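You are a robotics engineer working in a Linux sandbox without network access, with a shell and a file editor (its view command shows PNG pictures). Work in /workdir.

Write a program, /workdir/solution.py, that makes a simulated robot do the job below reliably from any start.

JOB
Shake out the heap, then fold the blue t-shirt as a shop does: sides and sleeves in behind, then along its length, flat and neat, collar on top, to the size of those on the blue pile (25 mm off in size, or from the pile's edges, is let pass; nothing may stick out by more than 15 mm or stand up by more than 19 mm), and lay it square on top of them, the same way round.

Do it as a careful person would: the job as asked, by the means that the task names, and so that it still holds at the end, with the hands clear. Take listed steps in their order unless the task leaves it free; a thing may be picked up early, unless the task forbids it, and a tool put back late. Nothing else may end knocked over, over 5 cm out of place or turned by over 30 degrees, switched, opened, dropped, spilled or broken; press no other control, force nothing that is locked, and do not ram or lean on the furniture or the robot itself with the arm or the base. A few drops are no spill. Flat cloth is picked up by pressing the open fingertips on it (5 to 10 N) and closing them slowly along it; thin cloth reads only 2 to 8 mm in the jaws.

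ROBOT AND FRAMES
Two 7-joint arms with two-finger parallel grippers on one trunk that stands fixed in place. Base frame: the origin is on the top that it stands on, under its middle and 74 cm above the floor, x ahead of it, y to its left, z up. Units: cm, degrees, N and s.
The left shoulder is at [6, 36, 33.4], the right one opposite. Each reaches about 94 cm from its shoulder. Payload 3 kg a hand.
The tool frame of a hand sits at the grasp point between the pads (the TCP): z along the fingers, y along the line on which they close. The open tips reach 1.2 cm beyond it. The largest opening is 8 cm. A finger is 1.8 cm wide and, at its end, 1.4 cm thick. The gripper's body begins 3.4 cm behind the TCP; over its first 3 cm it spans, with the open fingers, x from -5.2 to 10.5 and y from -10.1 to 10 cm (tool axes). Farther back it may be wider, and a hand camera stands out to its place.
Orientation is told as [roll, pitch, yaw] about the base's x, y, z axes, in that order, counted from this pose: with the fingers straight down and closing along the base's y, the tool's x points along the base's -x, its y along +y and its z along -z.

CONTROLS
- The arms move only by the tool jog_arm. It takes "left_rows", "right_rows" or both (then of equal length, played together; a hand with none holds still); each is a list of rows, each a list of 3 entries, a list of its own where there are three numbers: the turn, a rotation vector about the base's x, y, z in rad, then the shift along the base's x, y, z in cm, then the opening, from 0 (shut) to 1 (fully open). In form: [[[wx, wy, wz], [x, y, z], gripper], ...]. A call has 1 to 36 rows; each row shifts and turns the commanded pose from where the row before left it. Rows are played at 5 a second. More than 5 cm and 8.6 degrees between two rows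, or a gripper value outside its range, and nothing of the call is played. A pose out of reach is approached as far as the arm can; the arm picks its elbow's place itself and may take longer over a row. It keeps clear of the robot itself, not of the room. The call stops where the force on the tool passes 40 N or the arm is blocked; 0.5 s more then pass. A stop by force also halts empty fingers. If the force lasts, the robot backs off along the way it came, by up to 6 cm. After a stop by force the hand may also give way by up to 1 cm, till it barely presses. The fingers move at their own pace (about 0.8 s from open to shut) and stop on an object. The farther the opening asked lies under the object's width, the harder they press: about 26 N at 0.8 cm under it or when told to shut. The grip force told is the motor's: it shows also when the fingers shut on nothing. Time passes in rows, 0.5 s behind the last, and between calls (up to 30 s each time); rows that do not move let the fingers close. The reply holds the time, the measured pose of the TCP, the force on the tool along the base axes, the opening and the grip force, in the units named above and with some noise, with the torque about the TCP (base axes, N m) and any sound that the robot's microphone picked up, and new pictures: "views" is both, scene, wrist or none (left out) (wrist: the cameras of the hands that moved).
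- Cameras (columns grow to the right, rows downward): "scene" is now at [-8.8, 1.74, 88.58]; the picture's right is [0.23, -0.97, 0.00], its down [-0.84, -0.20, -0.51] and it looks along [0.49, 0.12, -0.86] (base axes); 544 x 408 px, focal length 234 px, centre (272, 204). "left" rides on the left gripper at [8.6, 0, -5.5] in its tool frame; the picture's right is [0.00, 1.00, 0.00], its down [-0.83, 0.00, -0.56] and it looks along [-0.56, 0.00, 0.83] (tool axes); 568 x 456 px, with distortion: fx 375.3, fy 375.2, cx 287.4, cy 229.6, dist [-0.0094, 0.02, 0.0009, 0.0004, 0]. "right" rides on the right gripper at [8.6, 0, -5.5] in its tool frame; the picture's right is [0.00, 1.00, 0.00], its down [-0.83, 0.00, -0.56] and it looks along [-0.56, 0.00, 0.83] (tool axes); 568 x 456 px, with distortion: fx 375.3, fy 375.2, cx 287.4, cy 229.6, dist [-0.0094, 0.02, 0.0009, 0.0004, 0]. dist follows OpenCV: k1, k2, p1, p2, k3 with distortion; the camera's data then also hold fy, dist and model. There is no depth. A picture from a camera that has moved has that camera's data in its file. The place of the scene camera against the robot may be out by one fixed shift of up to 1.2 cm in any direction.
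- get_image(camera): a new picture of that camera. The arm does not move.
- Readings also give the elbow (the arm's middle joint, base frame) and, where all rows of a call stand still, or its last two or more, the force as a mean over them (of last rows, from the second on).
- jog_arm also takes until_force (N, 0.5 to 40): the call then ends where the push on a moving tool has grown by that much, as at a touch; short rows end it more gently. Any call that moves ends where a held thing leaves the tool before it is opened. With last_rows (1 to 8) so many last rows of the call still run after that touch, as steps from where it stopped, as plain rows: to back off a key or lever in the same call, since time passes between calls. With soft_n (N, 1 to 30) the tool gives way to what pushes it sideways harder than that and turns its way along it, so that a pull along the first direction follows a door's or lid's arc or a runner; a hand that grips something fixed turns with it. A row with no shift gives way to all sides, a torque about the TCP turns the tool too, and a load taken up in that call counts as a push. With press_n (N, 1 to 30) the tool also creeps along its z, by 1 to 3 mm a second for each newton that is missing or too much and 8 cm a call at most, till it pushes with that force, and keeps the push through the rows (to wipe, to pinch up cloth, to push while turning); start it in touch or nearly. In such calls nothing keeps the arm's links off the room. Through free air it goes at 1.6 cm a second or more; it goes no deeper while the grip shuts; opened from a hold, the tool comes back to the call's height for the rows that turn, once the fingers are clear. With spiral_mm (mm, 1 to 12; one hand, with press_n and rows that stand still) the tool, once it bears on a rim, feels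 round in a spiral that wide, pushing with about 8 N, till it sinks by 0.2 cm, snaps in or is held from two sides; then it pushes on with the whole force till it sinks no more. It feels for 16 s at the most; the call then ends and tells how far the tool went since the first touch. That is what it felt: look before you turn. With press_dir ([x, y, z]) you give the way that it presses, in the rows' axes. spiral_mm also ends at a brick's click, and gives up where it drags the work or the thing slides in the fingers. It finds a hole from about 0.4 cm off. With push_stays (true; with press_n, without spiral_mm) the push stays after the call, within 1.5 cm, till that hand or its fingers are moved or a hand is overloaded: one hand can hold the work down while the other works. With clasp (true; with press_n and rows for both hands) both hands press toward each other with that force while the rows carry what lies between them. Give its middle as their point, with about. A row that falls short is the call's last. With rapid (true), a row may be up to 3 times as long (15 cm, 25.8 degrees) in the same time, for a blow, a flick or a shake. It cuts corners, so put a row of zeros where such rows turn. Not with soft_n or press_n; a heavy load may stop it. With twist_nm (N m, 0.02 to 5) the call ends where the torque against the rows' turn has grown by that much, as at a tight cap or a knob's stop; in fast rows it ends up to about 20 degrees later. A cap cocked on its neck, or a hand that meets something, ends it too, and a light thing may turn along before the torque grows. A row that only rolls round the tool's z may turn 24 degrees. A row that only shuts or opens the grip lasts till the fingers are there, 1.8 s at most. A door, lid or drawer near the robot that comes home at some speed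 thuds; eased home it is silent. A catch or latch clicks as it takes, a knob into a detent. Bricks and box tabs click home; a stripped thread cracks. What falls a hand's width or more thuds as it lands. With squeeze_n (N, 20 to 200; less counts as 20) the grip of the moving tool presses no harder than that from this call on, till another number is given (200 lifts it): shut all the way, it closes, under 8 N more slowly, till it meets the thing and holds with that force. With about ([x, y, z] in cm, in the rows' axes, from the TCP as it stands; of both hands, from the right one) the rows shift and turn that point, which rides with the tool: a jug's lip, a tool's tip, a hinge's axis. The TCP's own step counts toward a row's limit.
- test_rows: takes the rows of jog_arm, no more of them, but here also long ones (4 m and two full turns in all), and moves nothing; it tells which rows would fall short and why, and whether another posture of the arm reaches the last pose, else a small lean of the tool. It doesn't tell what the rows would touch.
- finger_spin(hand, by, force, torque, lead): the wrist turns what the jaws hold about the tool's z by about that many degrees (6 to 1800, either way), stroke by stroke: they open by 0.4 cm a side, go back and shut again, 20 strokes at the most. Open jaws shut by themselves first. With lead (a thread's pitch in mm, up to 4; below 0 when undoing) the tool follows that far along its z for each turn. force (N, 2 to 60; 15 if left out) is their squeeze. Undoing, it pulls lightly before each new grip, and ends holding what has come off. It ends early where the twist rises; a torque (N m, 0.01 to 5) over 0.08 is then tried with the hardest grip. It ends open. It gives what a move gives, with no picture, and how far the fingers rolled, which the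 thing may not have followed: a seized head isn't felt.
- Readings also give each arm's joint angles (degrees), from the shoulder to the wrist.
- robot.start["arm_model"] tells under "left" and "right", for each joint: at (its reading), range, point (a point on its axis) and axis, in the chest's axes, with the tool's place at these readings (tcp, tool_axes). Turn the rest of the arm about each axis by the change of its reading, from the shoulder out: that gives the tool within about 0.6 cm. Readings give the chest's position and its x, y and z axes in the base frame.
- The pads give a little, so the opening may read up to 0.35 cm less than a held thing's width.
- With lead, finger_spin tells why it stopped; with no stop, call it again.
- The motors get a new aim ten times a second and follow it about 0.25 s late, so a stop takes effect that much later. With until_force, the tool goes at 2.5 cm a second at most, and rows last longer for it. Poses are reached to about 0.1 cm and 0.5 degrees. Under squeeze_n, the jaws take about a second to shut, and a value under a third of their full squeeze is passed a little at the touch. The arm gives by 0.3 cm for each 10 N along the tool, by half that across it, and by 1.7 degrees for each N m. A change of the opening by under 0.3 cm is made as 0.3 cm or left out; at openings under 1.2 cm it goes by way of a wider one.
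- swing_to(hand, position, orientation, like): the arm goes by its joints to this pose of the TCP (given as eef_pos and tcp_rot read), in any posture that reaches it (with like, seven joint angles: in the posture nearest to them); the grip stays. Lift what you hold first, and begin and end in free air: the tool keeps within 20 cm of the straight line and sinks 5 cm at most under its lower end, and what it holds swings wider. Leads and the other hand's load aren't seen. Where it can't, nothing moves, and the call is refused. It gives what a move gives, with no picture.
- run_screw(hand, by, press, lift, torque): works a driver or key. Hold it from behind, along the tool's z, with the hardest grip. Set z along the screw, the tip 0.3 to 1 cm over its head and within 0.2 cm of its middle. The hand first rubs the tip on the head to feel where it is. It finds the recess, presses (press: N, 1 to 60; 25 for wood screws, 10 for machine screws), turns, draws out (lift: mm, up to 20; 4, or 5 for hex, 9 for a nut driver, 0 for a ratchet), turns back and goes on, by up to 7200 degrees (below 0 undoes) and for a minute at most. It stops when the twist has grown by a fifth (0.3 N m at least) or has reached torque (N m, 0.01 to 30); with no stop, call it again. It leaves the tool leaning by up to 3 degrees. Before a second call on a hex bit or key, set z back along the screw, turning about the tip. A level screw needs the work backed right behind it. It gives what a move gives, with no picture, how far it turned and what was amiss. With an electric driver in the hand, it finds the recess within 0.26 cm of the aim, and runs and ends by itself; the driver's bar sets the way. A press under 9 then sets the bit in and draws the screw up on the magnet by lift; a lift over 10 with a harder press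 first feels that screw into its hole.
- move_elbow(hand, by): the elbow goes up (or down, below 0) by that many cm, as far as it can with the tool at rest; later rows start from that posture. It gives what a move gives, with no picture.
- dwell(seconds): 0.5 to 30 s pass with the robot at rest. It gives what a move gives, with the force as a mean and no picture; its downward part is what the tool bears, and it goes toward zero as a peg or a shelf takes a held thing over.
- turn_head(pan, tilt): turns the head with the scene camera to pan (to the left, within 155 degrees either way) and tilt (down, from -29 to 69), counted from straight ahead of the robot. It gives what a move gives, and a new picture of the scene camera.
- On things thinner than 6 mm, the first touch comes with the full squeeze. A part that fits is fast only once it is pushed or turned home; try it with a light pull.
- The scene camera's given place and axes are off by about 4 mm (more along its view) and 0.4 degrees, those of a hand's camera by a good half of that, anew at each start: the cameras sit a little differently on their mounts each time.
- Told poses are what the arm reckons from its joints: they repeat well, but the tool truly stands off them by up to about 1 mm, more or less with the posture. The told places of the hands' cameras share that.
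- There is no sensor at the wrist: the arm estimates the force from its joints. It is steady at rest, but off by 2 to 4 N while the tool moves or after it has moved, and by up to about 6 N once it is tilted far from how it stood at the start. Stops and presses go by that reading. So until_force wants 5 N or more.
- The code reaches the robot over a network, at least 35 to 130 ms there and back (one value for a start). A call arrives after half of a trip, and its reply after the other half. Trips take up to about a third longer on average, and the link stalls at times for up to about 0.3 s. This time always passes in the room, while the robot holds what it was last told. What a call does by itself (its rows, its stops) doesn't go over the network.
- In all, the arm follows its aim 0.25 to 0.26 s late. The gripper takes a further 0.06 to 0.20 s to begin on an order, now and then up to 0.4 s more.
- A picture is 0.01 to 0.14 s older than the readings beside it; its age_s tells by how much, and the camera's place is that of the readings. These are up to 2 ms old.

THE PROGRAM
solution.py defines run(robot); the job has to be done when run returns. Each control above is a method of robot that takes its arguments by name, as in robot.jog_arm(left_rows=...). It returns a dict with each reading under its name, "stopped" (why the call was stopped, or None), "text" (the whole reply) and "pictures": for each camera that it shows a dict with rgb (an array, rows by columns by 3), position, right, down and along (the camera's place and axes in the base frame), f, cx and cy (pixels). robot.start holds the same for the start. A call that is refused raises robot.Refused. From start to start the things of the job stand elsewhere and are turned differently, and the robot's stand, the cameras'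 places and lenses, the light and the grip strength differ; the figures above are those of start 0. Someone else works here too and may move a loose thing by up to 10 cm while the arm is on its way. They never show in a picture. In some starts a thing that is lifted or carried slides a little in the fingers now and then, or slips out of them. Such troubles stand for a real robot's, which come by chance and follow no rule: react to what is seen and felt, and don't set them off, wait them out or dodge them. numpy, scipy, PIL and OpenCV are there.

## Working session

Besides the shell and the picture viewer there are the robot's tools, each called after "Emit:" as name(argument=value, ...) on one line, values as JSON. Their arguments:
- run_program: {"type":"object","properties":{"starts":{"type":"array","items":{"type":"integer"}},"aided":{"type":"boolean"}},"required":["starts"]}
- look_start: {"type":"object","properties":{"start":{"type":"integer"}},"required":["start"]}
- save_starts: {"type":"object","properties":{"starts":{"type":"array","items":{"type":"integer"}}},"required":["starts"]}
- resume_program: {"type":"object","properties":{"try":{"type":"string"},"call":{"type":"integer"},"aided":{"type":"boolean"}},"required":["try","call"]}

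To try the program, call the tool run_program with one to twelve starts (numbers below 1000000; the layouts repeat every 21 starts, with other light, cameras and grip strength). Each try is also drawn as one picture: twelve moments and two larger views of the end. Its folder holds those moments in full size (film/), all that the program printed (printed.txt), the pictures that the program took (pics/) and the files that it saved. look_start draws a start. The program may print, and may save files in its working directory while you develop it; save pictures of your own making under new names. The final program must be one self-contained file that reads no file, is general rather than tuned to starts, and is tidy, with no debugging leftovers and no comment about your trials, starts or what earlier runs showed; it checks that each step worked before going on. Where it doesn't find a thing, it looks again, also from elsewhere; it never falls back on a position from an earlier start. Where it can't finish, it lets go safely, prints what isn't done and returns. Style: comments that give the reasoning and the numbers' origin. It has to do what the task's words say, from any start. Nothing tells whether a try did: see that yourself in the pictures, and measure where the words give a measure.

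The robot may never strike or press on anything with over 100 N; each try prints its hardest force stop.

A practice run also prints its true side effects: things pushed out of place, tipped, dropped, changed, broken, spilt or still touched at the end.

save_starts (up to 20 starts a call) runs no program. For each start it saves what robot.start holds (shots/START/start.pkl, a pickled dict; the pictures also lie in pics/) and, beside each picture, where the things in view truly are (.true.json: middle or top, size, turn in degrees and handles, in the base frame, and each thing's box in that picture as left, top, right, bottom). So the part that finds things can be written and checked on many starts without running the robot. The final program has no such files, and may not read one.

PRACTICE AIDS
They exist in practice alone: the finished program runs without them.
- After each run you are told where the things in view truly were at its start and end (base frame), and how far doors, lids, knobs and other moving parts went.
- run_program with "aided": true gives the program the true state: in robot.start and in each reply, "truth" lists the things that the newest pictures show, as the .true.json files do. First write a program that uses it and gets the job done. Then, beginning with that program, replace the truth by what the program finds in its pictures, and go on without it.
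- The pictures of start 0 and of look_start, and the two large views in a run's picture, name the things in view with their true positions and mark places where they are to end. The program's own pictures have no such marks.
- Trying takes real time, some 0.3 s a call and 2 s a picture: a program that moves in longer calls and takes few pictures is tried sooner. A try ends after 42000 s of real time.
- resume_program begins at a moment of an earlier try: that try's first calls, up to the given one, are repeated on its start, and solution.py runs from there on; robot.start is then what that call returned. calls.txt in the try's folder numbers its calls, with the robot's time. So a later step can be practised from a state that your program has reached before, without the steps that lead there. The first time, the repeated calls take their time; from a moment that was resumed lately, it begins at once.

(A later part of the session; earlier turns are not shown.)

```bash
cd /workdir; ls; wc -l src/*; cat mk; cat src/a_robot.py
```

```text
armstart.py
core.py
dry7.py
dry8.py
exp3.py
exp4.py
exp5.py
exp6.py
exp7.py
exp8.py
hang.py
holds.py
hv.py
kin.py
lg
lib0.py
lib1.py
lib2.py
lib3.py
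lib4.py
log.txt
lp.py
mk
mock.py
montage.py
ov.py
ov2.py
ov3.py
picks.py
pics
pile.py
pile2.py
pk.py
pushes.py
res1.py
res2.py
runs
shots
solution.py
src
src_017
src_018
start0
stereo.py
t
util.py
  375 src/a_robot.py
  112 src/b_see.py
  216 src/c_pile.py
  421 src/d_cloth.py
   17 src/pushtest.py
   70 src/shim.py
 1211 total
#!/bin/bash
cd /workdir; cat src/a_robot.py src/b_see.py src/c_pile.py src/d_cloth.py > core.py; cat core.py "$@" > solution.py
"""Shake out a t-shirt, fold it as a shop does and lay it on the pile.

1. Shake out: the hands pass the shirt from corner to corner, shaking it each time, till they
   hold it by one side (sleeve in the right hand, hem in the left) with the print toward the robot.
2. Sides in: it is laid face up, lifted by the line on which that side folds, and laid again in
   an S, which puts both sides and sleeves behind. That leaves a strip across the table.
3. Along its length: the strip is lifted by its middle and the hem half drawn under the collar half.
4. Onto the pile: a folded shirt keeps its shape only while two hands draw it over a surface, and
   the right hand cannot do that where the pile stands. So the pile is slid on its board to the
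   shirt, the shirt is drawn up onto it, and the pile is slid back to its place.
Each step is checked in a picture; a poor result is shaken out and folded again.

Units are cm, degrees and N, in the base frame.
"""
import cv2
import numpy as np
from scipy import ndimage as ndi
from scipy.spatial.transform import Rotation

HANDS = ('left', 'right')
SIDE = {'left': 1, 'right': -1}
OTHER = {'left': 'right', 'right': 'left'}
FAST = dict(rapid=True, step=9, turn=16)  # for empty hands: about 60 % of the longest rapid row


class Failed(Exception):
    """A step did not leave what the next one needs."""


def both(f):
    return {h: f(h) for h in HANDS}


# ---------------------------------------------------------------- geometry

DOWN = np.diag([-1., 1., -1.])  # the tool's axes at roll, pitch and yaw 0


def unit(angle):
    return np.array([np.cos(np.radians(angle)), np.sin(np.radians(angle))])


def heading(d):
    return np.degrees(np.arctan2(d[1], d[0]))


def nearest_angle(angle, wanted, period):
    return (angle - wanted + period / 2) % period - period / 2 + wanted


def rotation(vector):
    return cv2.Rodrigues(np.asarray(vector, float))[0]


def rotation_vector(R):
    return cv2.Rodrigues(R)[0].ravel()


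def tool(yaw, lean_x=0, lean_y=0):
    """Tool axes: fingers down and turned by yaw, then leant so that they point toward +x and +y."""
    return rotation(np.radians([lean_y, -lean_x, 0])) @ rotation([0, 0, np.radians(yaw)]) @ DOWN


def tool_angles(R):
    """The arguments of tool() that give R."""
    lean = unit(heading(R[:, 2])) * np.degrees(np.arccos(np.clip(-R[2, 2], -1, 1)))
    return np.r_[-heading((tool(0, *lean).T @ R)[:, 0]), lean]


def across(hand, lean_x=0, lean_in=0):
    """Fingers that close along x, across an edge stretched between the hands; camera outward."""
    return tool(-SIDE[hand] * 90, lean_x, -SIDE[hand] * lean_in)


class Rect:
    """A rectangle on the table. u runs from its collar end to its other end, v to the left of u."""

    def __init__(self, centre, angle, length=0.0, width=0.0):
        self.centre, self.angle = np.array(centre, float), angle
        self.length, self.width = length, width
        self.u, self.v = unit(angle), unit(angle + 90)

    @staticmethod
    def around(points, angle):
        """The smallest one round the points, with u within 45 degrees of that angle."""
        axes = Rect((0, 0), nearest_angle(cv2.minAreaRect(points.astype(np.float32))[2], angle, 90))
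        q = axes.local(points)
        return Rect(axes.at(*(q.min(0) + q.max(0)) / 2), axes.angle, *np.ptp(q, axis=0))

    def at(self, along, aside):
        return self.centre + self.u * along + self.v * aside

    def local(self, points):
        return (points - self.centre) @ np.c_[self.u, self.v]

    def outside(self, points):
        """How far each point lies beyond the edges (below 0: inside)."""
        return (np.abs(self.local(points)) - [self.length / 2, self.width / 2]).max(-1)

    def moved(self, centre, angle):
        return Rect(centre, angle, self.length, self.width)


# ---------------------------------------------------------------- the arms

class Arm:
    """An arm's kinematics. The robot does not keep its elbows off the walls, so each path is
    followed on this model before it is played."""

    UPPER, FORE = 32.7, 39.3  # shoulder to elbow and elbow to wrist, as arm_model has them
    HAND, OFFSET = 21.0, 8.8  # the wrist lies this far behind the TCP and beside the tool's axis

    def __init__(self, start, hand):
        model, chest = start['arm_model'][hand], np.array(start['chest position'])
        self.side = SIDE[hand]
        self.at, self.range = np.array(model['at']), np.array(model['range'])
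        self.points = np.array(model['point']) + chest
        self.axes = np.array(model['axis']) / np.linalg.norm(model['axis'], axis=1)[:, None]
        self.tcp, self.tool = np.array(model['tcp']) + chest, np.array(model['tool_axes']).T
        self.shoulder = self.points[1]

    def forward(self, q):
        """TCP, tool axes, and the joints' points and axes at these joint angles."""
        R, t, points, axes = np.eye(3), np.zeros(3), np.empty((7, 3)), np.empty((7, 3))
        for i, angle in enumerate(np.radians(q - self.at)):
            points[i], axes[i] = R @ self.points[i] + t, R @ self.axes[i]
            turn = rotation(axes[i] * angle)
            R, t = turn @ R, turn @ (t - points[i]) + points[i]
        return R @ self.tcp + t, R @ self.tool, points, axes

    def step(self, q, p, R, swivel=0.0):
        """A damped least-squares step toward a pose, swinging the elbow by swivel on the way.
        Gives the new angles, and the joints' points and the pose's error before the step."""
        tcp, axes_now, points, axes = self.forward(q)
        error = np.r_[(p - tcp) / 100, 0.3 * rotation_vector(R @ axes_now.T)]  # 1 rad counts as 0.3 m
        r = (tcp - points) / 100
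        speed = axes[:, [1, 2, 0]] * r[:, [2, 0, 1]] - axes[:, [2, 0, 1]] * r[:, [1, 2, 0]]
        J = np.vstack([speed.T, 0.3 * axes.T])
        d = J.T @ np.linalg.solve(J @ J.T + (1e-4 + error @ error / 2) * np.eye(6), error)
        if swivel:
            free = np.linalg.svd(J)[2][-1]
            elbow = np.cross(axes[:3], points[3] - points[:3]).T @ free[:3]
            sense = np.sign(elbow @ np.cross(points[4] - points[0], points[3] - points[0]))
            d += free * np.radians(swivel) * sense
        d *= min(1, 0.3 / (np.abs(d).max() + 1e-9))
        return np.clip(q + np.degrees(d), *self.range.T), points, 100 * np.linalg.norm(error)

    @staticmethod
    def swivel(points):
        """The elbow's angle from the top of its circle round the line from shoulder to wrist."""
        line = (points[4] - points[0]) / np.linalg.norm(points[4] - points[0])
        level, elbow = np.cross([0, 0, 1], line), points[3] - points[0]
        return np.degrees(np.arctan2(elbow @ level, elbow @ np.cross(line, level)))

    def room(self, q, points, walls_only=False):
        """What is left, in cm, before the elbow or wrist meets the wall behind, the wall on the
        right or the head's post (the links' thickness is allowed for); also, scaled to match,
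        before a joint's limit, a low elbow, or a twisted upper arm that stands nearly upright,
        from where the shoulder may spin round."""
        elbow = points[3]
        walls = min(elbow[0] + 11, elbow[1] + 40, points[4:, 1].min() + 46, np.hypot(*elbow[:2]) - 18)
        if walls_only:
            return walls
        joints = np.minimum(q - self.range[:, 0], self.range[:, 1] - q).min()
        return min(walls, (joints - 2) / 2, (60 - abs(self.swivel(points))) / 5, (40 + abs(q[1]) - abs(q[2])) / 5)

    def follow(self, q, poses, walls_only=False):
        """How many of the poses the arm passes with room to spare, and the least room on the way."""
        least = 99
        needed = min(-2 if walls_only else 0, self.room(q, self.forward(q)[2], walls_only) - 0.3)
        for n, (p, R, _) in enumerate(poses):
            for _ in range(4):
                q, points, error = self.step(q, p, R)
            room = self.room(q, points, walls_only)
            if room < needed or (error > 1.5 and not walls_only):
                return n, least
            least = min(least, room)
        return len(poses), least

    def rise(self, reach):
        """The upper arm's angle over the level (rad), elbow up, with the wrist at shoulder + reach."""
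        d = np.linalg.norm(reach, axis=-1)
        cosine = (self.UPPER ** 2 + d * d - self.FORE ** 2) / (2 * self.UPPER * d)
        return np.arcsin(reach[..., 2] / d) + np.arccos(np.clip(cosine, -1, 1))

    def postures(self, q):
        """Other joint angles for the same pose: elbow up, then swung ever farther to each side."""
        p, R, points, _ = self.forward(q)
        reach = points[4] - points[0]
        upright = q
        for roll in (0, 60, -60):
            # The elbow sits 14.6 degrees off the upper arm's axis.
            k = [-self.side * heading(reach), 90 - 14.6 - np.degrees(self.rise(reach)), 0, q[3], 0, 60, q[6] + roll]
            k = np.clip(k, *self.range.T)
            for _ in range(25):
                k, _, error = self.step(k, p, R)
            if error < 0.05:
                upright = k
                break
        for steps in (0, 2, -2, 4, -4, 6, -6):
            k = upright
            for swivel in [8 * np.sign(steps)] * abs(steps) + [0] * 3:
                k = self.step(k, p, R, swivel)[0]
            yield k

    def eased(self, p, R, axis=None, roomy=False):
        """R, leant (about axis, or toward the shoulder) by the least that keeps the wrist 27 to
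        67 cm from the shoulder, where the arm is neither folded up nor stretched out, and the
        elbow off the walls. Roomy: a little more, where that takes the wrist out to 31 cm."""
        level = np.r_[unit(heading(p - self.shoulder) - 90), 0]
        axis = level if axis is None else axis
        leans, z = np.radians(np.arange(-70, 71, 2.0))[:, None], R[:, 2]
        z = z * np.cos(leans) + np.cross(axis, z) * np.sin(leans) + axis * (axis @ z) * (1 - np.cos(leans))
        beside = np.cross(level, z)
        beside /= np.linalg.norm(beside, axis=1)[:, None]
        reach = p - self.HAND * z - self.OFFSET * beside - self.shoulder
        d = np.linalg.norm(reach, axis=1)
        outward = reach[:, :2] / np.linalg.norm(reach[:, :2], axis=1)[:, None]
        elbow = self.shoulder[:2] + self.UPPER * np.cos(self.rise(reach))[:, None] * outward
        lack = np.maximum.reduce([d - 67, 27 - d, -8 - elbow[:, 0], -41 - elbow[:, 1], 0 * d])
        lack += 0.05 * roomy * np.maximum(31 - d, 0)
        return rotation(axis * leans[np.argmin(lack + 0.5 * np.abs(leans[:, 0])), 0]) @ R

    def wound(self, p, yaw):
        """That yaw, give or take full turns, as the last joint's range allows it at p. The range's
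        middle is 45 degrees off the line from the shoulder."""
        return nearest_angle(yaw, heading(p - self.shoulder) - 45 * self.side, 360)


class Bot:
    """The robot, moved along waypoints (position, tool axes, opening; None keeps what is),
    and what it knows of the job."""

    def __init__(self, robot):
        self.robot, self.state = robot, robot.start
        self.arm = both(lambda h: Arm(robot.start, h))
        self.grip = both(lambda h: 1.0)
        self.pile = None  # where the pile is
        self.home = None  # where it belongs, while it is away from there
        self.flaws = None  # on the last attempt: what is amiss, in place of starting over

    def call(self, name, **arguments):
        try:
            self.state = getattr(self.robot, name)(**arguments)
        except self.robot.Refused as why:
            raise Failed(f'{name} was refused: {why}')
        return self.state

    def pos(self, hand):
        return np.array(self.state[hand + '_eef_pos'], float)

    def rot(self, hand):
        return Rotation.from_euler('xyz', self.state[hand + '_tcp_rot'], degrees=True).as_matrix() @ DOWN

    def joints(self, hand):
        return np.array(self.state[hand + '_joint angles'], float)

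    def holds(self, hand):
        """Cloth reads 2 mm or more in the jaws, nothing reads about 0."""
        return self.grip[hand] == 0 and self.state[hand + '_opening'] > 0.12

    def check_hold(self, hands=HANDS):
        for h in hands:
            if not self.holds(h):
                raise Failed(f'the {h} hand has no cloth')

    def require(self, ok, flaw):
        if not ok and self.flaws is None:
            raise Failed(flaw)
        if not ok:
            self.flaws.append(flaw)

    def path(self, ways, step=4.8, turn=8.4, ease=True):
        """The waypoints cut into rows' poses, equally many for each hand. With ease, the tool
        may lean where the arm needs it."""
        poses = {h: [] for h in ways}
        now = {h: (self.pos(h), self.rot(h), self.grip[h]) for h in ways}
        for waypoints in zip(*ways.values()):
            goal, angles, swing, rows = {}, {}, {}, 1
            for h, waypoint in zip(ways, waypoints):
                arm = self.arm[h]
                p, R, grip = (old if new is None else new for new, old in zip(waypoint, now[h]))
                p = np.array(p, float)
                R = arm.eased(p, R) if ease and waypoint[1] is not None else R
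                goal[h], angles[h] = (p, R, grip), tool_angles(now[h][1])
                swing[h] = tool_angles(R) - angles[h]
                swing[h][0] = nearest_angle(swing[h][0], 0, 360)
                if abs(swing[h][0]) > 90:  # a big turn goes the way round that the wrist can
                    swing[h][0] = arm.wound(p, angles[h][0] + swing[h][0]) - arm.wound(now[h][0], angles[h][0])
                rows = max(rows, np.linalg.norm(p - now[h][0]) / step, 1.04 * np.linalg.norm(swing[h]) / turn)
            for t in np.linspace(0, 1, int(np.ceil(rows)) + 1)[1:]:
                for h in ways:
                    p, R = now[h][0] + (goal[h][0] - now[h][0]) * t, tool(*(angles[h] + swing[h] * t))
                    poses[h].append((p, self.arm[h].eased(p, R) if ease and t < 1 else R, goal[h][2]))
            now = goal
        return poses

    def posture(self, hand, poses, spare=0):
        """Give the arm the posture in which it gets farthest along the poses, and tell how many
        of them to play next. The posture is changed only well above the table."""
        arm, q = self.arm[hand], self.joints(hand)
        n, room = arm.follow(q, poses)
        high, empty = self.pos(hand)[2] > 12, self.grip[hand] > 0
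        twisted = empty and (abs(q[2]) > 45 or abs(arm.swivel(arm.forward(q)[2])) > 30)
        if high and (n < len(poses) or twisted or (spare and room < spare)):
            best, score = q, n + min(room, 3) / 10 - 0.5 * twisted
            for k in arm.postures(q):
                strays = np.linalg.norm(arm.forward((q + k) / 2)[0] - self.pos(hand))
                if arm.room(k, arm.forward(k)[2]) < 0 or (strays > 4 and not empty):
                    continue
                passed, room = arm.follow(k, poses)
                if passed + min(room, 3) / 10 > score + 0.05 and (passed == len(poses) or n < 4):
                    best, score = k, passed + min(room, 3) / 10
                if score >= len(poses) + 0.25:
                    break
            if best is not q and self.swing(hand, self.state, best):
                n = arm.follow(self.joints(hand), poses)[0]
        if n < len(poses) and (n < 4 or not high):  # the robot copes with its own limits
            n = arm.follow(self.joints(hand), poses, walls_only=True)[0]
        return n if n == len(poses) else max(n - 1, min(n, 1))

    def swing(self, hand, readings, joints):
        try:
            self.call('swing_to', hand=hand, position=list(readings[hand + '_eef_pos']),
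                      orientation=list(readings[hand + '_tcp_rot']), like=[float(a) for a in joints])
        except Failed:
            return False
        return True

    def prepare(self, ease=True, **ways):
        """Choose the postures now for a path on which they cannot be changed."""
        for hand, poses in self.path(ways, ease=ease).items():
            self.posture(hand, poses, spare=1.0)

    def move(self, left=None, right=None, step=4.8, turn=8.4, ease=True, views='none', touch=False,
             exact=True, **options):
        """Go along the waypoints, by at most step and turn a row. Tells whether the move was
        stopped, which is a failure unless a touch was expected."""
        ways = {h: w if isinstance(w, list) else [w] for h, w in zip(HANDS, (left, right)) if w is not None}
        poses = self.path(ways, step, turn, ease)
        goal = {h: poses[h][-1][0] for h in ways}
        longest = np.array([0.149, 4.99]) * (3 if options.get('rapid') else 1)  # a row's limits
        while True:
            n = min(36, *(self.posture(h, poses[h]) for h in ways))
            if n == 0:
                raise Failed('there is no room for the arm')
            rows = {h + '_rows': [] for h in ways}
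            for h in ways:
                p, R = self.pos(h), self.rot(h)
                for to_p, to_R, self.grip[h] in poses[h][:n]:
                    w, d = (v * min(1, most / (np.linalg.norm(v) + 1e-9))
                            for v, most in zip((rotation_vector(to_R @ R.T), to_p - p), longest))
                    rows[h + '_rows'].append([w.tolist(), d.tolist(), float(self.grip[h])])
                    p, R = p + d, rotation(w) @ R
                poses[h] = poses[h][n:]
            done = not any(poses.values())
            stopped = self.call('jog_arm', views=views if done or touch else 'none', **rows, **options)['stopped']
            if stopped and touch:
                return True
            if stopped:
                self.check_hold([h for h in ways if self.grip[h] == 0])
                raise Failed(stopped)
            if done:
                break
        if exact and any(np.linalg.norm(self.pos(h) - goal[h]) > 3 for h in ways):
            raise Failed('a hand did not get where it was sent')
        return False

    def jog(self, hands, shifts, **options):
        """The same plain rows for each of these hands, with the fingers shut."""
        self.grip.update({h: 0.0 for h in hands})
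        rows = [[[0, 0, 0], [0, 0, z], 0] for z in shifts]
        return self.call('jog_arm', **{h + '_rows': rows for h in hands}, **options)
```

```bash
cd /workdir; cat src/b_see.py; cat src/c_pile.py
```

```text
# ---------------------------------------------------------------- seeing

CELL = 0.25  # of the map into which pictures are laid; about two pixels of a hand's camera
MAP = np.stack(np.meshgrid(np.arange(70, -10, -CELL), np.arange(100, -55, -CELL), indexing='ij'), -1)
PILE_TOP = 4.7  # a board of 0.8 and two folded shirts of about 2
STACK_TOP = 6.5  # where the outline is widest once the third shirt lies on them
ASIDE = ([50, -38, 26], across('right', -10), 1)  # the right hand, out of the left camera's view


def seen_at(picture, mask, points):
    """The picture's mask at the places where these points show in it."""
    d = points - np.asarray(picture['position'])
    depth = np.maximum(d @ picture['along'], 1e-3)
    x, y = d @ picture['right'] / depth, d @ picture['down'] / depth
    if 'dist' in picture:
        k1, k2, p1, p2, k3 = picture['dist']
        r2 = np.minimum(x * x + y * y, 2.0)
        gain = 1 + k1 * r2 + k2 * r2 ** 2 + k3 * r2 ** 3
        x, y = (x * gain + 2 * p1 * x * y + p2 * (r2 + 2 * x * x),
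                y * gain + p1 * (r2 + 2 * y * y) + 2 * p2 * x * y)
    column = picture['cx'] + picture['f'] * x
    row = picture['cy'] + picture.get('fy', picture['f']) * y
    return cv2.remap(*(a.astype(np.float32) for a in (mask, column, row)), cv2.INTER_LINEAR) > 0.5


def cloth_and_ink(picture, points):
    """Which points show blue cloth, and which of them show its print. Blueness is a ratio of
    colours, which shade does not change, taken against the picture's least blue parts, which
    takes out the camera's colour cast; the cloth lies about 0.6 above them."""
    log = np.log(cv2.GaussianBlur(picture['rgb'].astype(np.float32), (0, 0), 0.8) + 8)
    blueness = log[..., 2] - (log[..., 0] + log[..., 1]) / 2
    blue = blueness > np.median(blueness[blueness < np.percentile(blueness, 5) + 0.35]) + 0.3
    cloth = seen_at(picture, ndi.binary_fill_holes(ndi.binary_closing(blue, iterations=2) | blue), points)
    return cloth, ndi.binary_erosion(cloth, iterations=4) & ~seen_at(picture, blue, points)


def pieces(mask, least):
    """The mask's connected parts of more than so many cells, largest first."""
    labels, count = ndi.label(mask)
    sizes = np.bincount(labels.ravel(), minlength=count + 1)
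    return [labels == k for k in 1 + np.argsort(-sizes[1:]) if sizes[k] > least]


class View:
    """A picture laid onto the level plane at height z, as seen from above."""

    def __init__(self, picture, z):
        self.camera, self.z = np.asarray(picture['position']), z
        self.cloth, self.ink = cloth_and_ink(picture, np.dstack([MAP, np.full(MAP.shape[:2], z)]))

    def things(self, pile=None):
        """The blue things of over 30 square cm, apart from what the pile covers."""
        cloth = self.cloth
        for z in (0, PILE_TOP) if pile else ():
            scale = (self.camera[2] - z) / (self.camera[2] - self.z)
            cloth = cloth & (pile.outside(self.camera[:2] + (MAP - self.camera[:2]) * scale) > 2)
        return pieces(ndi.binary_opening(cloth, iterations=2), 30 / CELL ** 2)

    def shirt(self, pile):
        """The loose shirt's points, and those of each line of its print (the lines run along x)."""
        things = self.things(pile)
        if not things:
            raise Failed('the shirt is not in view')
        ink = self.ink & things[0]
        lines = [MAP[line & ink] for line in pieces(ndi.binary_dilation(ink, np.ones((7, 1))), 40)]
        return MAP[things[0]], [line for line in lines if len(line) > 15]


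def look(bot, at, z):
    """Look straight down on a place with the left hand's camera, which is set 34 degrees off the
    fingers. They hide the far side, so the hand stands a little beyond the place."""
    bot.move(left=([at[0] + 9, at[1], 45], tool(0, -34), 1), right=ASIDE, views='wrist', exact=False, **FAST)
    return View(bot.state['pictures']['left'], z)


def survey(bot, z):
    """Look down from high enough to see all 68 cm of the shirt lying across the table."""
    bot.move(left=[([48, 20, 30], across('left', -10), 1), ([43, 0, 51], tool(-3, -28, -7), 1)],
             right=[([50, -33, 22], *ASIDE[1:]), ASIDE], views='wrist', **FAST)
    return View(bot.state['pictures']['left'], z)


def corner(points, toward):
    """Where to pinch the corner that reaches farthest that way, and the way it points.
    2.2 cm in from the tip leaves room for the cloth to slide a little in the fingers."""
    tip = points[np.argmax(points @ toward)]
    way = heading(tip - points[np.linalg.norm(points - tip, axis=1) < 6.5].mean(0))
    return tip - 2.2 * unit(way), way


def extent(points, axis, value):
    """The least and the greatest other coordinate of the points that have this one."""
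    line = points[np.abs(points[:, axis] - value) < 0.6, 1 - axis]
    if not len(line):
        raise Failed('the shirt does not lie as it should')
    return np.array([line.min(), line.max()])


def hanging_outline(bot):
    """From the scene picture, at each hundredth of the way from the left hand to the right: how
    far below the hands the cloth ends. Also the share of it that shows print."""
    left, right = bot.pos('left'), bot.pos('right')
    drop = np.arange(0, 80, 0.5)[:, None]
    points = left + (right - left) * np.linspace(0, 1, 101)[None, :, None] - drop[..., None] * [0, 0, 1]
    cloth, ink = cloth_and_ink(bot.state['pictures']['scene'], points)
    parts = pieces(cloth & (points[..., 2] > -3), 100)
    if not parts:
        raise Failed('nothing is seen hanging from the hands')
    cloth = parts[0]
    return np.where(cloth, drop, 0).max(0), ink[cloth].mean()


# ---------------------------------------------------------------- the pile

def find_pile(bot):
    """The pile is the blue thing that fills its rectangle. Look closely at what the head sees,
    then along the table."""
    seen = View(bot.state['pictures']['scene'], PILE_TOP).things()
    places = sorted((MAP[thing].mean(0) for thing in seen), key=lambda p: -p[1])
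    for x, y in places + [(36, y) for y in (60, 35, 10, -15)]:
        at = np.array([np.clip(x, 30, 42), y])
        view = look(bot, at, PILE_TOP)
        for thing in view.things():
            pile = Rect.around(MAP[thing], 0)
            full = thing.sum() * CELL ** 2 > 0.88 * pile.length * pile.width  # the collar's notch is 5 %
            whole = np.linalg.norm(pile.centre - at) < 14 and 22 < pile.width < pile.length < 42
            ink = pile.local(MAP[thing & view.ink])
            if full and whole and len(ink):
                if np.median(ink[:, 0]) < 0:  # the print lies in the half away from the collar
                    raise Failed('the pile lies with its collars away from the robot')
                return pile
    raise Failed('the pile was not found')


def fit_outline(cloth, guess):
    """The pile's pose within 12 cm and 30 degrees of the guess that lays its three straight edges
    on the cloth's outline, and the misfit from 0 to 1. The errors are capped, so cloth that
    touches the pile or a hidden stretch of edge does not draw the fit aside."""
    depth = (ndi.distance_transform_edt(cloth) - ndi.distance_transform_edt(~cloth)) * CELL
    a, b = guess.length / 2, guess.width / 2
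    edge = [(x, y) for x in np.linspace(6 - a, a - 1, 14) for y in (-b, b)]
    edge += [(a, y) for y in np.linspace(1 - b, b - 1, 14)]
    inner = [(x, y) for x in np.linspace(6 - a, a - 2, 4) for y in np.linspace(2 - b, b - 2, 4)]
    x, y = np.array(edge + inner).T
    best = np.r_[guess.centre, guess.angle]
    for reach, cap in ((12, 3), (2, 1.5), (0.5, 0.8)):
        steps = np.linspace(-reach, reach, 13)
        poses = best + np.stack(np.meshgrid(steps, steps, 2.5 * steps), -1).reshape(-1, 3)
        cos, sin = unit(poses[:, 2:])
        places = np.array([poses[:, :1] + cos * x - sin * y, poses[:, 1:2] + sin * x + cos * y])
        error = ndi.map_coordinates(depth, (MAP[0, 0, :, None, None] - places) / CELL, order=1, mode='nearest')
        error[:, len(edge):] = np.minimum(error[:, len(edge):], 0)
        misfit = np.minimum(np.abs(error), cap).mean(1) / cap
        best = poses[misfit.argmin()]
    return guess.moved(best[:2], best[2]), misfit.min()


def see_pile(bot, z):
    """Measure where the pile is now; look from other places if its outline does not fit."""
    fits = []
    for shift in ((0, 0), (0, 12), (0, -12)):
        fits.append(fit_outline(look(bot, bot.pile.centre + shift, z).cloth, bot.pile))
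        bot.pile, misfit = min(fits, key=lambda fit: fit[1])
        if misfit < 0.5:
            return
    if misfit > 0.65:
        raise Failed('the pile is not where it should be')


# The pile is slid by the left hand's open fingers, flat against one face. A pose is (x, y, angle).
# A push is (face, ahead, aside, turn): face is the way it goes, counted from the pile's u.
# A board pushed at a spot beside its middle turns by spot * way / r^2, where r is how far from the
# middle it bears on the table. While that spot lies between the fingers, it follows the hand.
BEARING = 330  # r^2, for a board that bears near its corners
SLANT = 0.2  # aside over ahead; more, and the fingers would slide along the face


def offset(x, y, angle, ahead, aside):
    cos, sin = unit(angle)
    return x + ahead * cos - aside * sin, y + ahead * sin + aside * cos


def slid(pose, push, t=1.0):
    """The pile's pose after that share of the push."""
    (x, y, angle), (face, ahead, aside, turn) = pose, push
    return (*offset(x, y, angle + face + turn * t / 2, ahead * t, aside * t), angle + turn * t)


def halves(pile, face):
    """How far the face is from the middle, and half its length. The collar's tips don't count."""
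    a, b = pile.length / 2 - 0.5, pile.width / 2
    return np.where(face % 180, b, a), np.where(face % 180, a, b)


def possible(pile, face, ahead, aside, turn):
    """The nearest push that the pile follows. The fingers, 5.4 cm to each side, both meet the face
    till they are half way to its corner, and the push may act 3.5 cm farther out."""
    depth, width = halves(pile, face)
    aside, most = np.clip(aside, -SLANT * ahead, SLANT * ahead), (width / 2 + 3.5) * ahead
    turn = np.clip(turn, *(np.degrees((s * most - depth * aside) / BEARING) for s in (-1, 1)))
    return np.array([face, ahead, aside, turn])


def fingers(pile, pose, push, t, gap=0):
    """Where the TCP is during the push, and the way it pushes. The fingertips stand 2 cm ahead of it."""
    (x, y, angle), (face, ahead, aside, turn) = slid(pose, push, t), push
    depth, width = halves(pile, face)
    spot = np.clip(-(BEARING * np.radians(turn) + depth * aside) / ahead, -width / 2, width / 2)
    return (*offset(x, y, angle + face, -depth - gap - 2.05, spot), angle + face)


def clear(bot, pose, push, least_y):
    """Whether the pile keeps on the table, left of least_y and off the left arm's foot, which is
    9.5 cm in radius, and whether the arm can do the push."""
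    pile, (foot_x, foot_y), ok = bot.pile, bot.arm['left'].shoulder[:2], True

    def from_foot(x, y, angle):
        along, aside = offset(0, 0, -angle, foot_x - x, foot_y - y)
        return np.hypot(np.maximum(abs(along) - pile.length / 2, 0), np.maximum(abs(aside) - pile.width / 2, 0))

    for t in np.linspace(0, 1, 6):
        x, y, angle = slid(pose, push, t)
        cos, sin = abs(unit(angle))
        ok = ok & (x < 47) & (y < 68) & (y - sin * pile.length / 2 - cos * pile.width / 2 > least_y)
        ok &= from_foot(x, y, angle) > min(10.8, from_foot(*pile.centre, pile.angle) - 0.2)
        x, y, way = fingers(pile, pose, push, t)
        wrist = np.hypot(*offset(x - foot_x, y - foot_y, way, -13, 0))
        outward = abs(nearest_angle(way - heading((x - foot_x, y - foot_y)), 0, 360)) < 50  # twists the forearm
        ok &= (27 < wrist) & (wrist < 70) & ~outward & (y > least_y + 10)
    return ok


def miss(pose, goal):
    """How far a pose is off, in cm; 3 degrees shift the pile's corners by about 1 cm."""
    return np.sqrt((pose[0] - goal.centre[0]) ** 2 + (pose[1] - goal.centre[1]) ** 2 + (pose[2] - goal.angle) ** 2 / 9)


def next_push(bot, goal, least_y):
    """Try all series of up to four pushes, the last aimed at the goal and the others from a fixed
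    choice, and give the first push of the best series."""
    pile = bot.pile
    face, ahead, slant, bend = (a.ravel() for a in np.meshgrid(
        (0, 90, 180, 270), (2, 4, 7, 10, 13, 17, 21, 26, 32, 39), (-0.17, 0, 0.17), (-2.6, -1.3, 0, 1.3, 2.6)))
    choice = possible(pile, face, ahead, slant * ahead, bend * ahead)
    poses, cost, first = np.r_[pile.centre, pile.angle][:, None], np.ones(1), None
    least, best = np.inf, None
    for number in range(1, 5):
        x, y, angle = poses
        way, middle = goal.centre[:, None] - [x, y], (angle + goal.angle) / 2
        face = 90 * np.round((heading(way) - middle) / 90)
        ahead, aside = offset(0, 0, -middle - face, *way)
        last = possible(pile, face, np.maximum(ahead, 0.3), aside, goal.angle - angle)
        # A push costs 1, a little more if it is long or, as the last, turns sharply; each cm left over costs 2.
        total = cost + (last[1] + 10 * abs(last[3]) / last[1]) / 60 + 2 * np.maximum(miss(slid(poses, last), goal), 0.3)
        total[~clear(bot, poses, last, least_y)] = np.inf
        if total.min(initial=np.inf) < least:
            least, best = total.min(), (last if first is None else first)[:, total.argmin()]
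        if number == 4 or least < number + 2.5:  # no longer series can be better
            break
        i, k = np.nonzero(clear(bot, poses[:, :, None], choice[:, None], least_y))
        first = choice[:, k] if first is None else first[:, i]
        poses, cost = np.array(slid(poses[:, i], choice[:, k])), cost[i] + 1 + choice[1, k] / 60
        order = np.argsort(cost)  # of the ways to the same 1.5 cm and 4 degrees, keep the cheapest
        keep = order[np.unique(np.round(poses[:, order].T / [1.5, 1.5, 4]) @ [1e6, 1e3, 1], return_index=True)[1]]
        poses, cost, first = poses[:, keep], cost[keep], first[:, keep]
    if best is None:
        raise Failed('there is no way to push the pile')
    return best


def slide_pile(bot, push):
    pile, foot = bot.pile, bot.arm['left'].shoulder[:2]
    pose = (*pile.centre, pile.angle)

    def hand(t, gap, z):
        # Leant by 38 degrees, the gripper's body stays off the shirts, and at z = 1.7 the fingertips
        # bear on the board. Higher up, the hand stands out from the shoulder so as not to fold the arm.
        *p, way = fingers(pile, pose, push, t, gap)
        wrist = p - 13 * unit(way) - foot
        out = max(0, 25 + 0.6 * z - np.linalg.norm(wrist))
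        return np.r_[p + out * unit(heading(p - foot)), z], tool(way - 182, *38 * unit(way)), 1

    down, slide = hand(0, 2.5, 1.7), [hand(t, 0, 1.7) for t in np.linspace(0, 1, 9)]
    away = [hand(1, 2.5, 2), hand(1, 3.5, 10), hand(1, 3.5, 17)]
    bot.move(left=hand(0, 3.5, 17), ease=False, **FAST)
    bot.prepare(ease=False, left=[down] + slide + away)
    bot.move(left=hand(0, 3.5, 10), ease=False)
    if bot.move(left=down, ease=False, step=1, touch=True, until_force=10):
        raise Failed('something lies where the fingers should go down')
    for t, part in ((0.5, slide), (1, away)):  # half way is the best guess if the push is cut short
        *centre, angle = slid(pose, push, t)
        bot.pile = pile.moved(centre, angle)
        bot.move(left=part, ease=False, step=1.5 if part is slide else 4.8)


def steer(bot, goal, least_y, z):
    """Push and look till the pile is within about 1 cm of the goal; after five pushes, 2 cm do."""
    mishaps = 0
    for pushes in range(9):
        if miss((*bot.pile.centre, bot.pile.angle), goal) < (1.2 if pushes < 5 else 2.2):
            return
        try:
            slide_pile(bot, next_push(bot, goal, least_y))
        except Failed as why:
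            print('A push went wrong:', why)
            withdraw(bot)
            mishaps += 1
        see_pile(bot, z)
        if mishaps > 1:
            break
    if miss((*bot.pile.centre, bot.pile.angle), goal) > 3:
        raise Failed('the pile could not be brought to its place')


def fetch_pile(bot, packet):
    """Bring the pile in line with the folded shirt, collar end toward it. The gap of 9 cm leaves
    room for the hands, and for the shirt's lower half to straighten before it meets the pile.
    Nearer than x = 40, the right arm would meet the left one over the pile."""
    see_pile(bot, PILE_TOP)
    bot.home = bot.pile
    x, y = packet.at(packet.length / 2, 0)
    steer(bot, bot.pile.moved((np.clip(x, 40.5, 44), y + 9 + bot.pile.length / 2), 90), y + 3, PILE_TOP)


def return_pile(bot, z):
    steer(bot, bot.home, -12, z)
    bot.home = None
```

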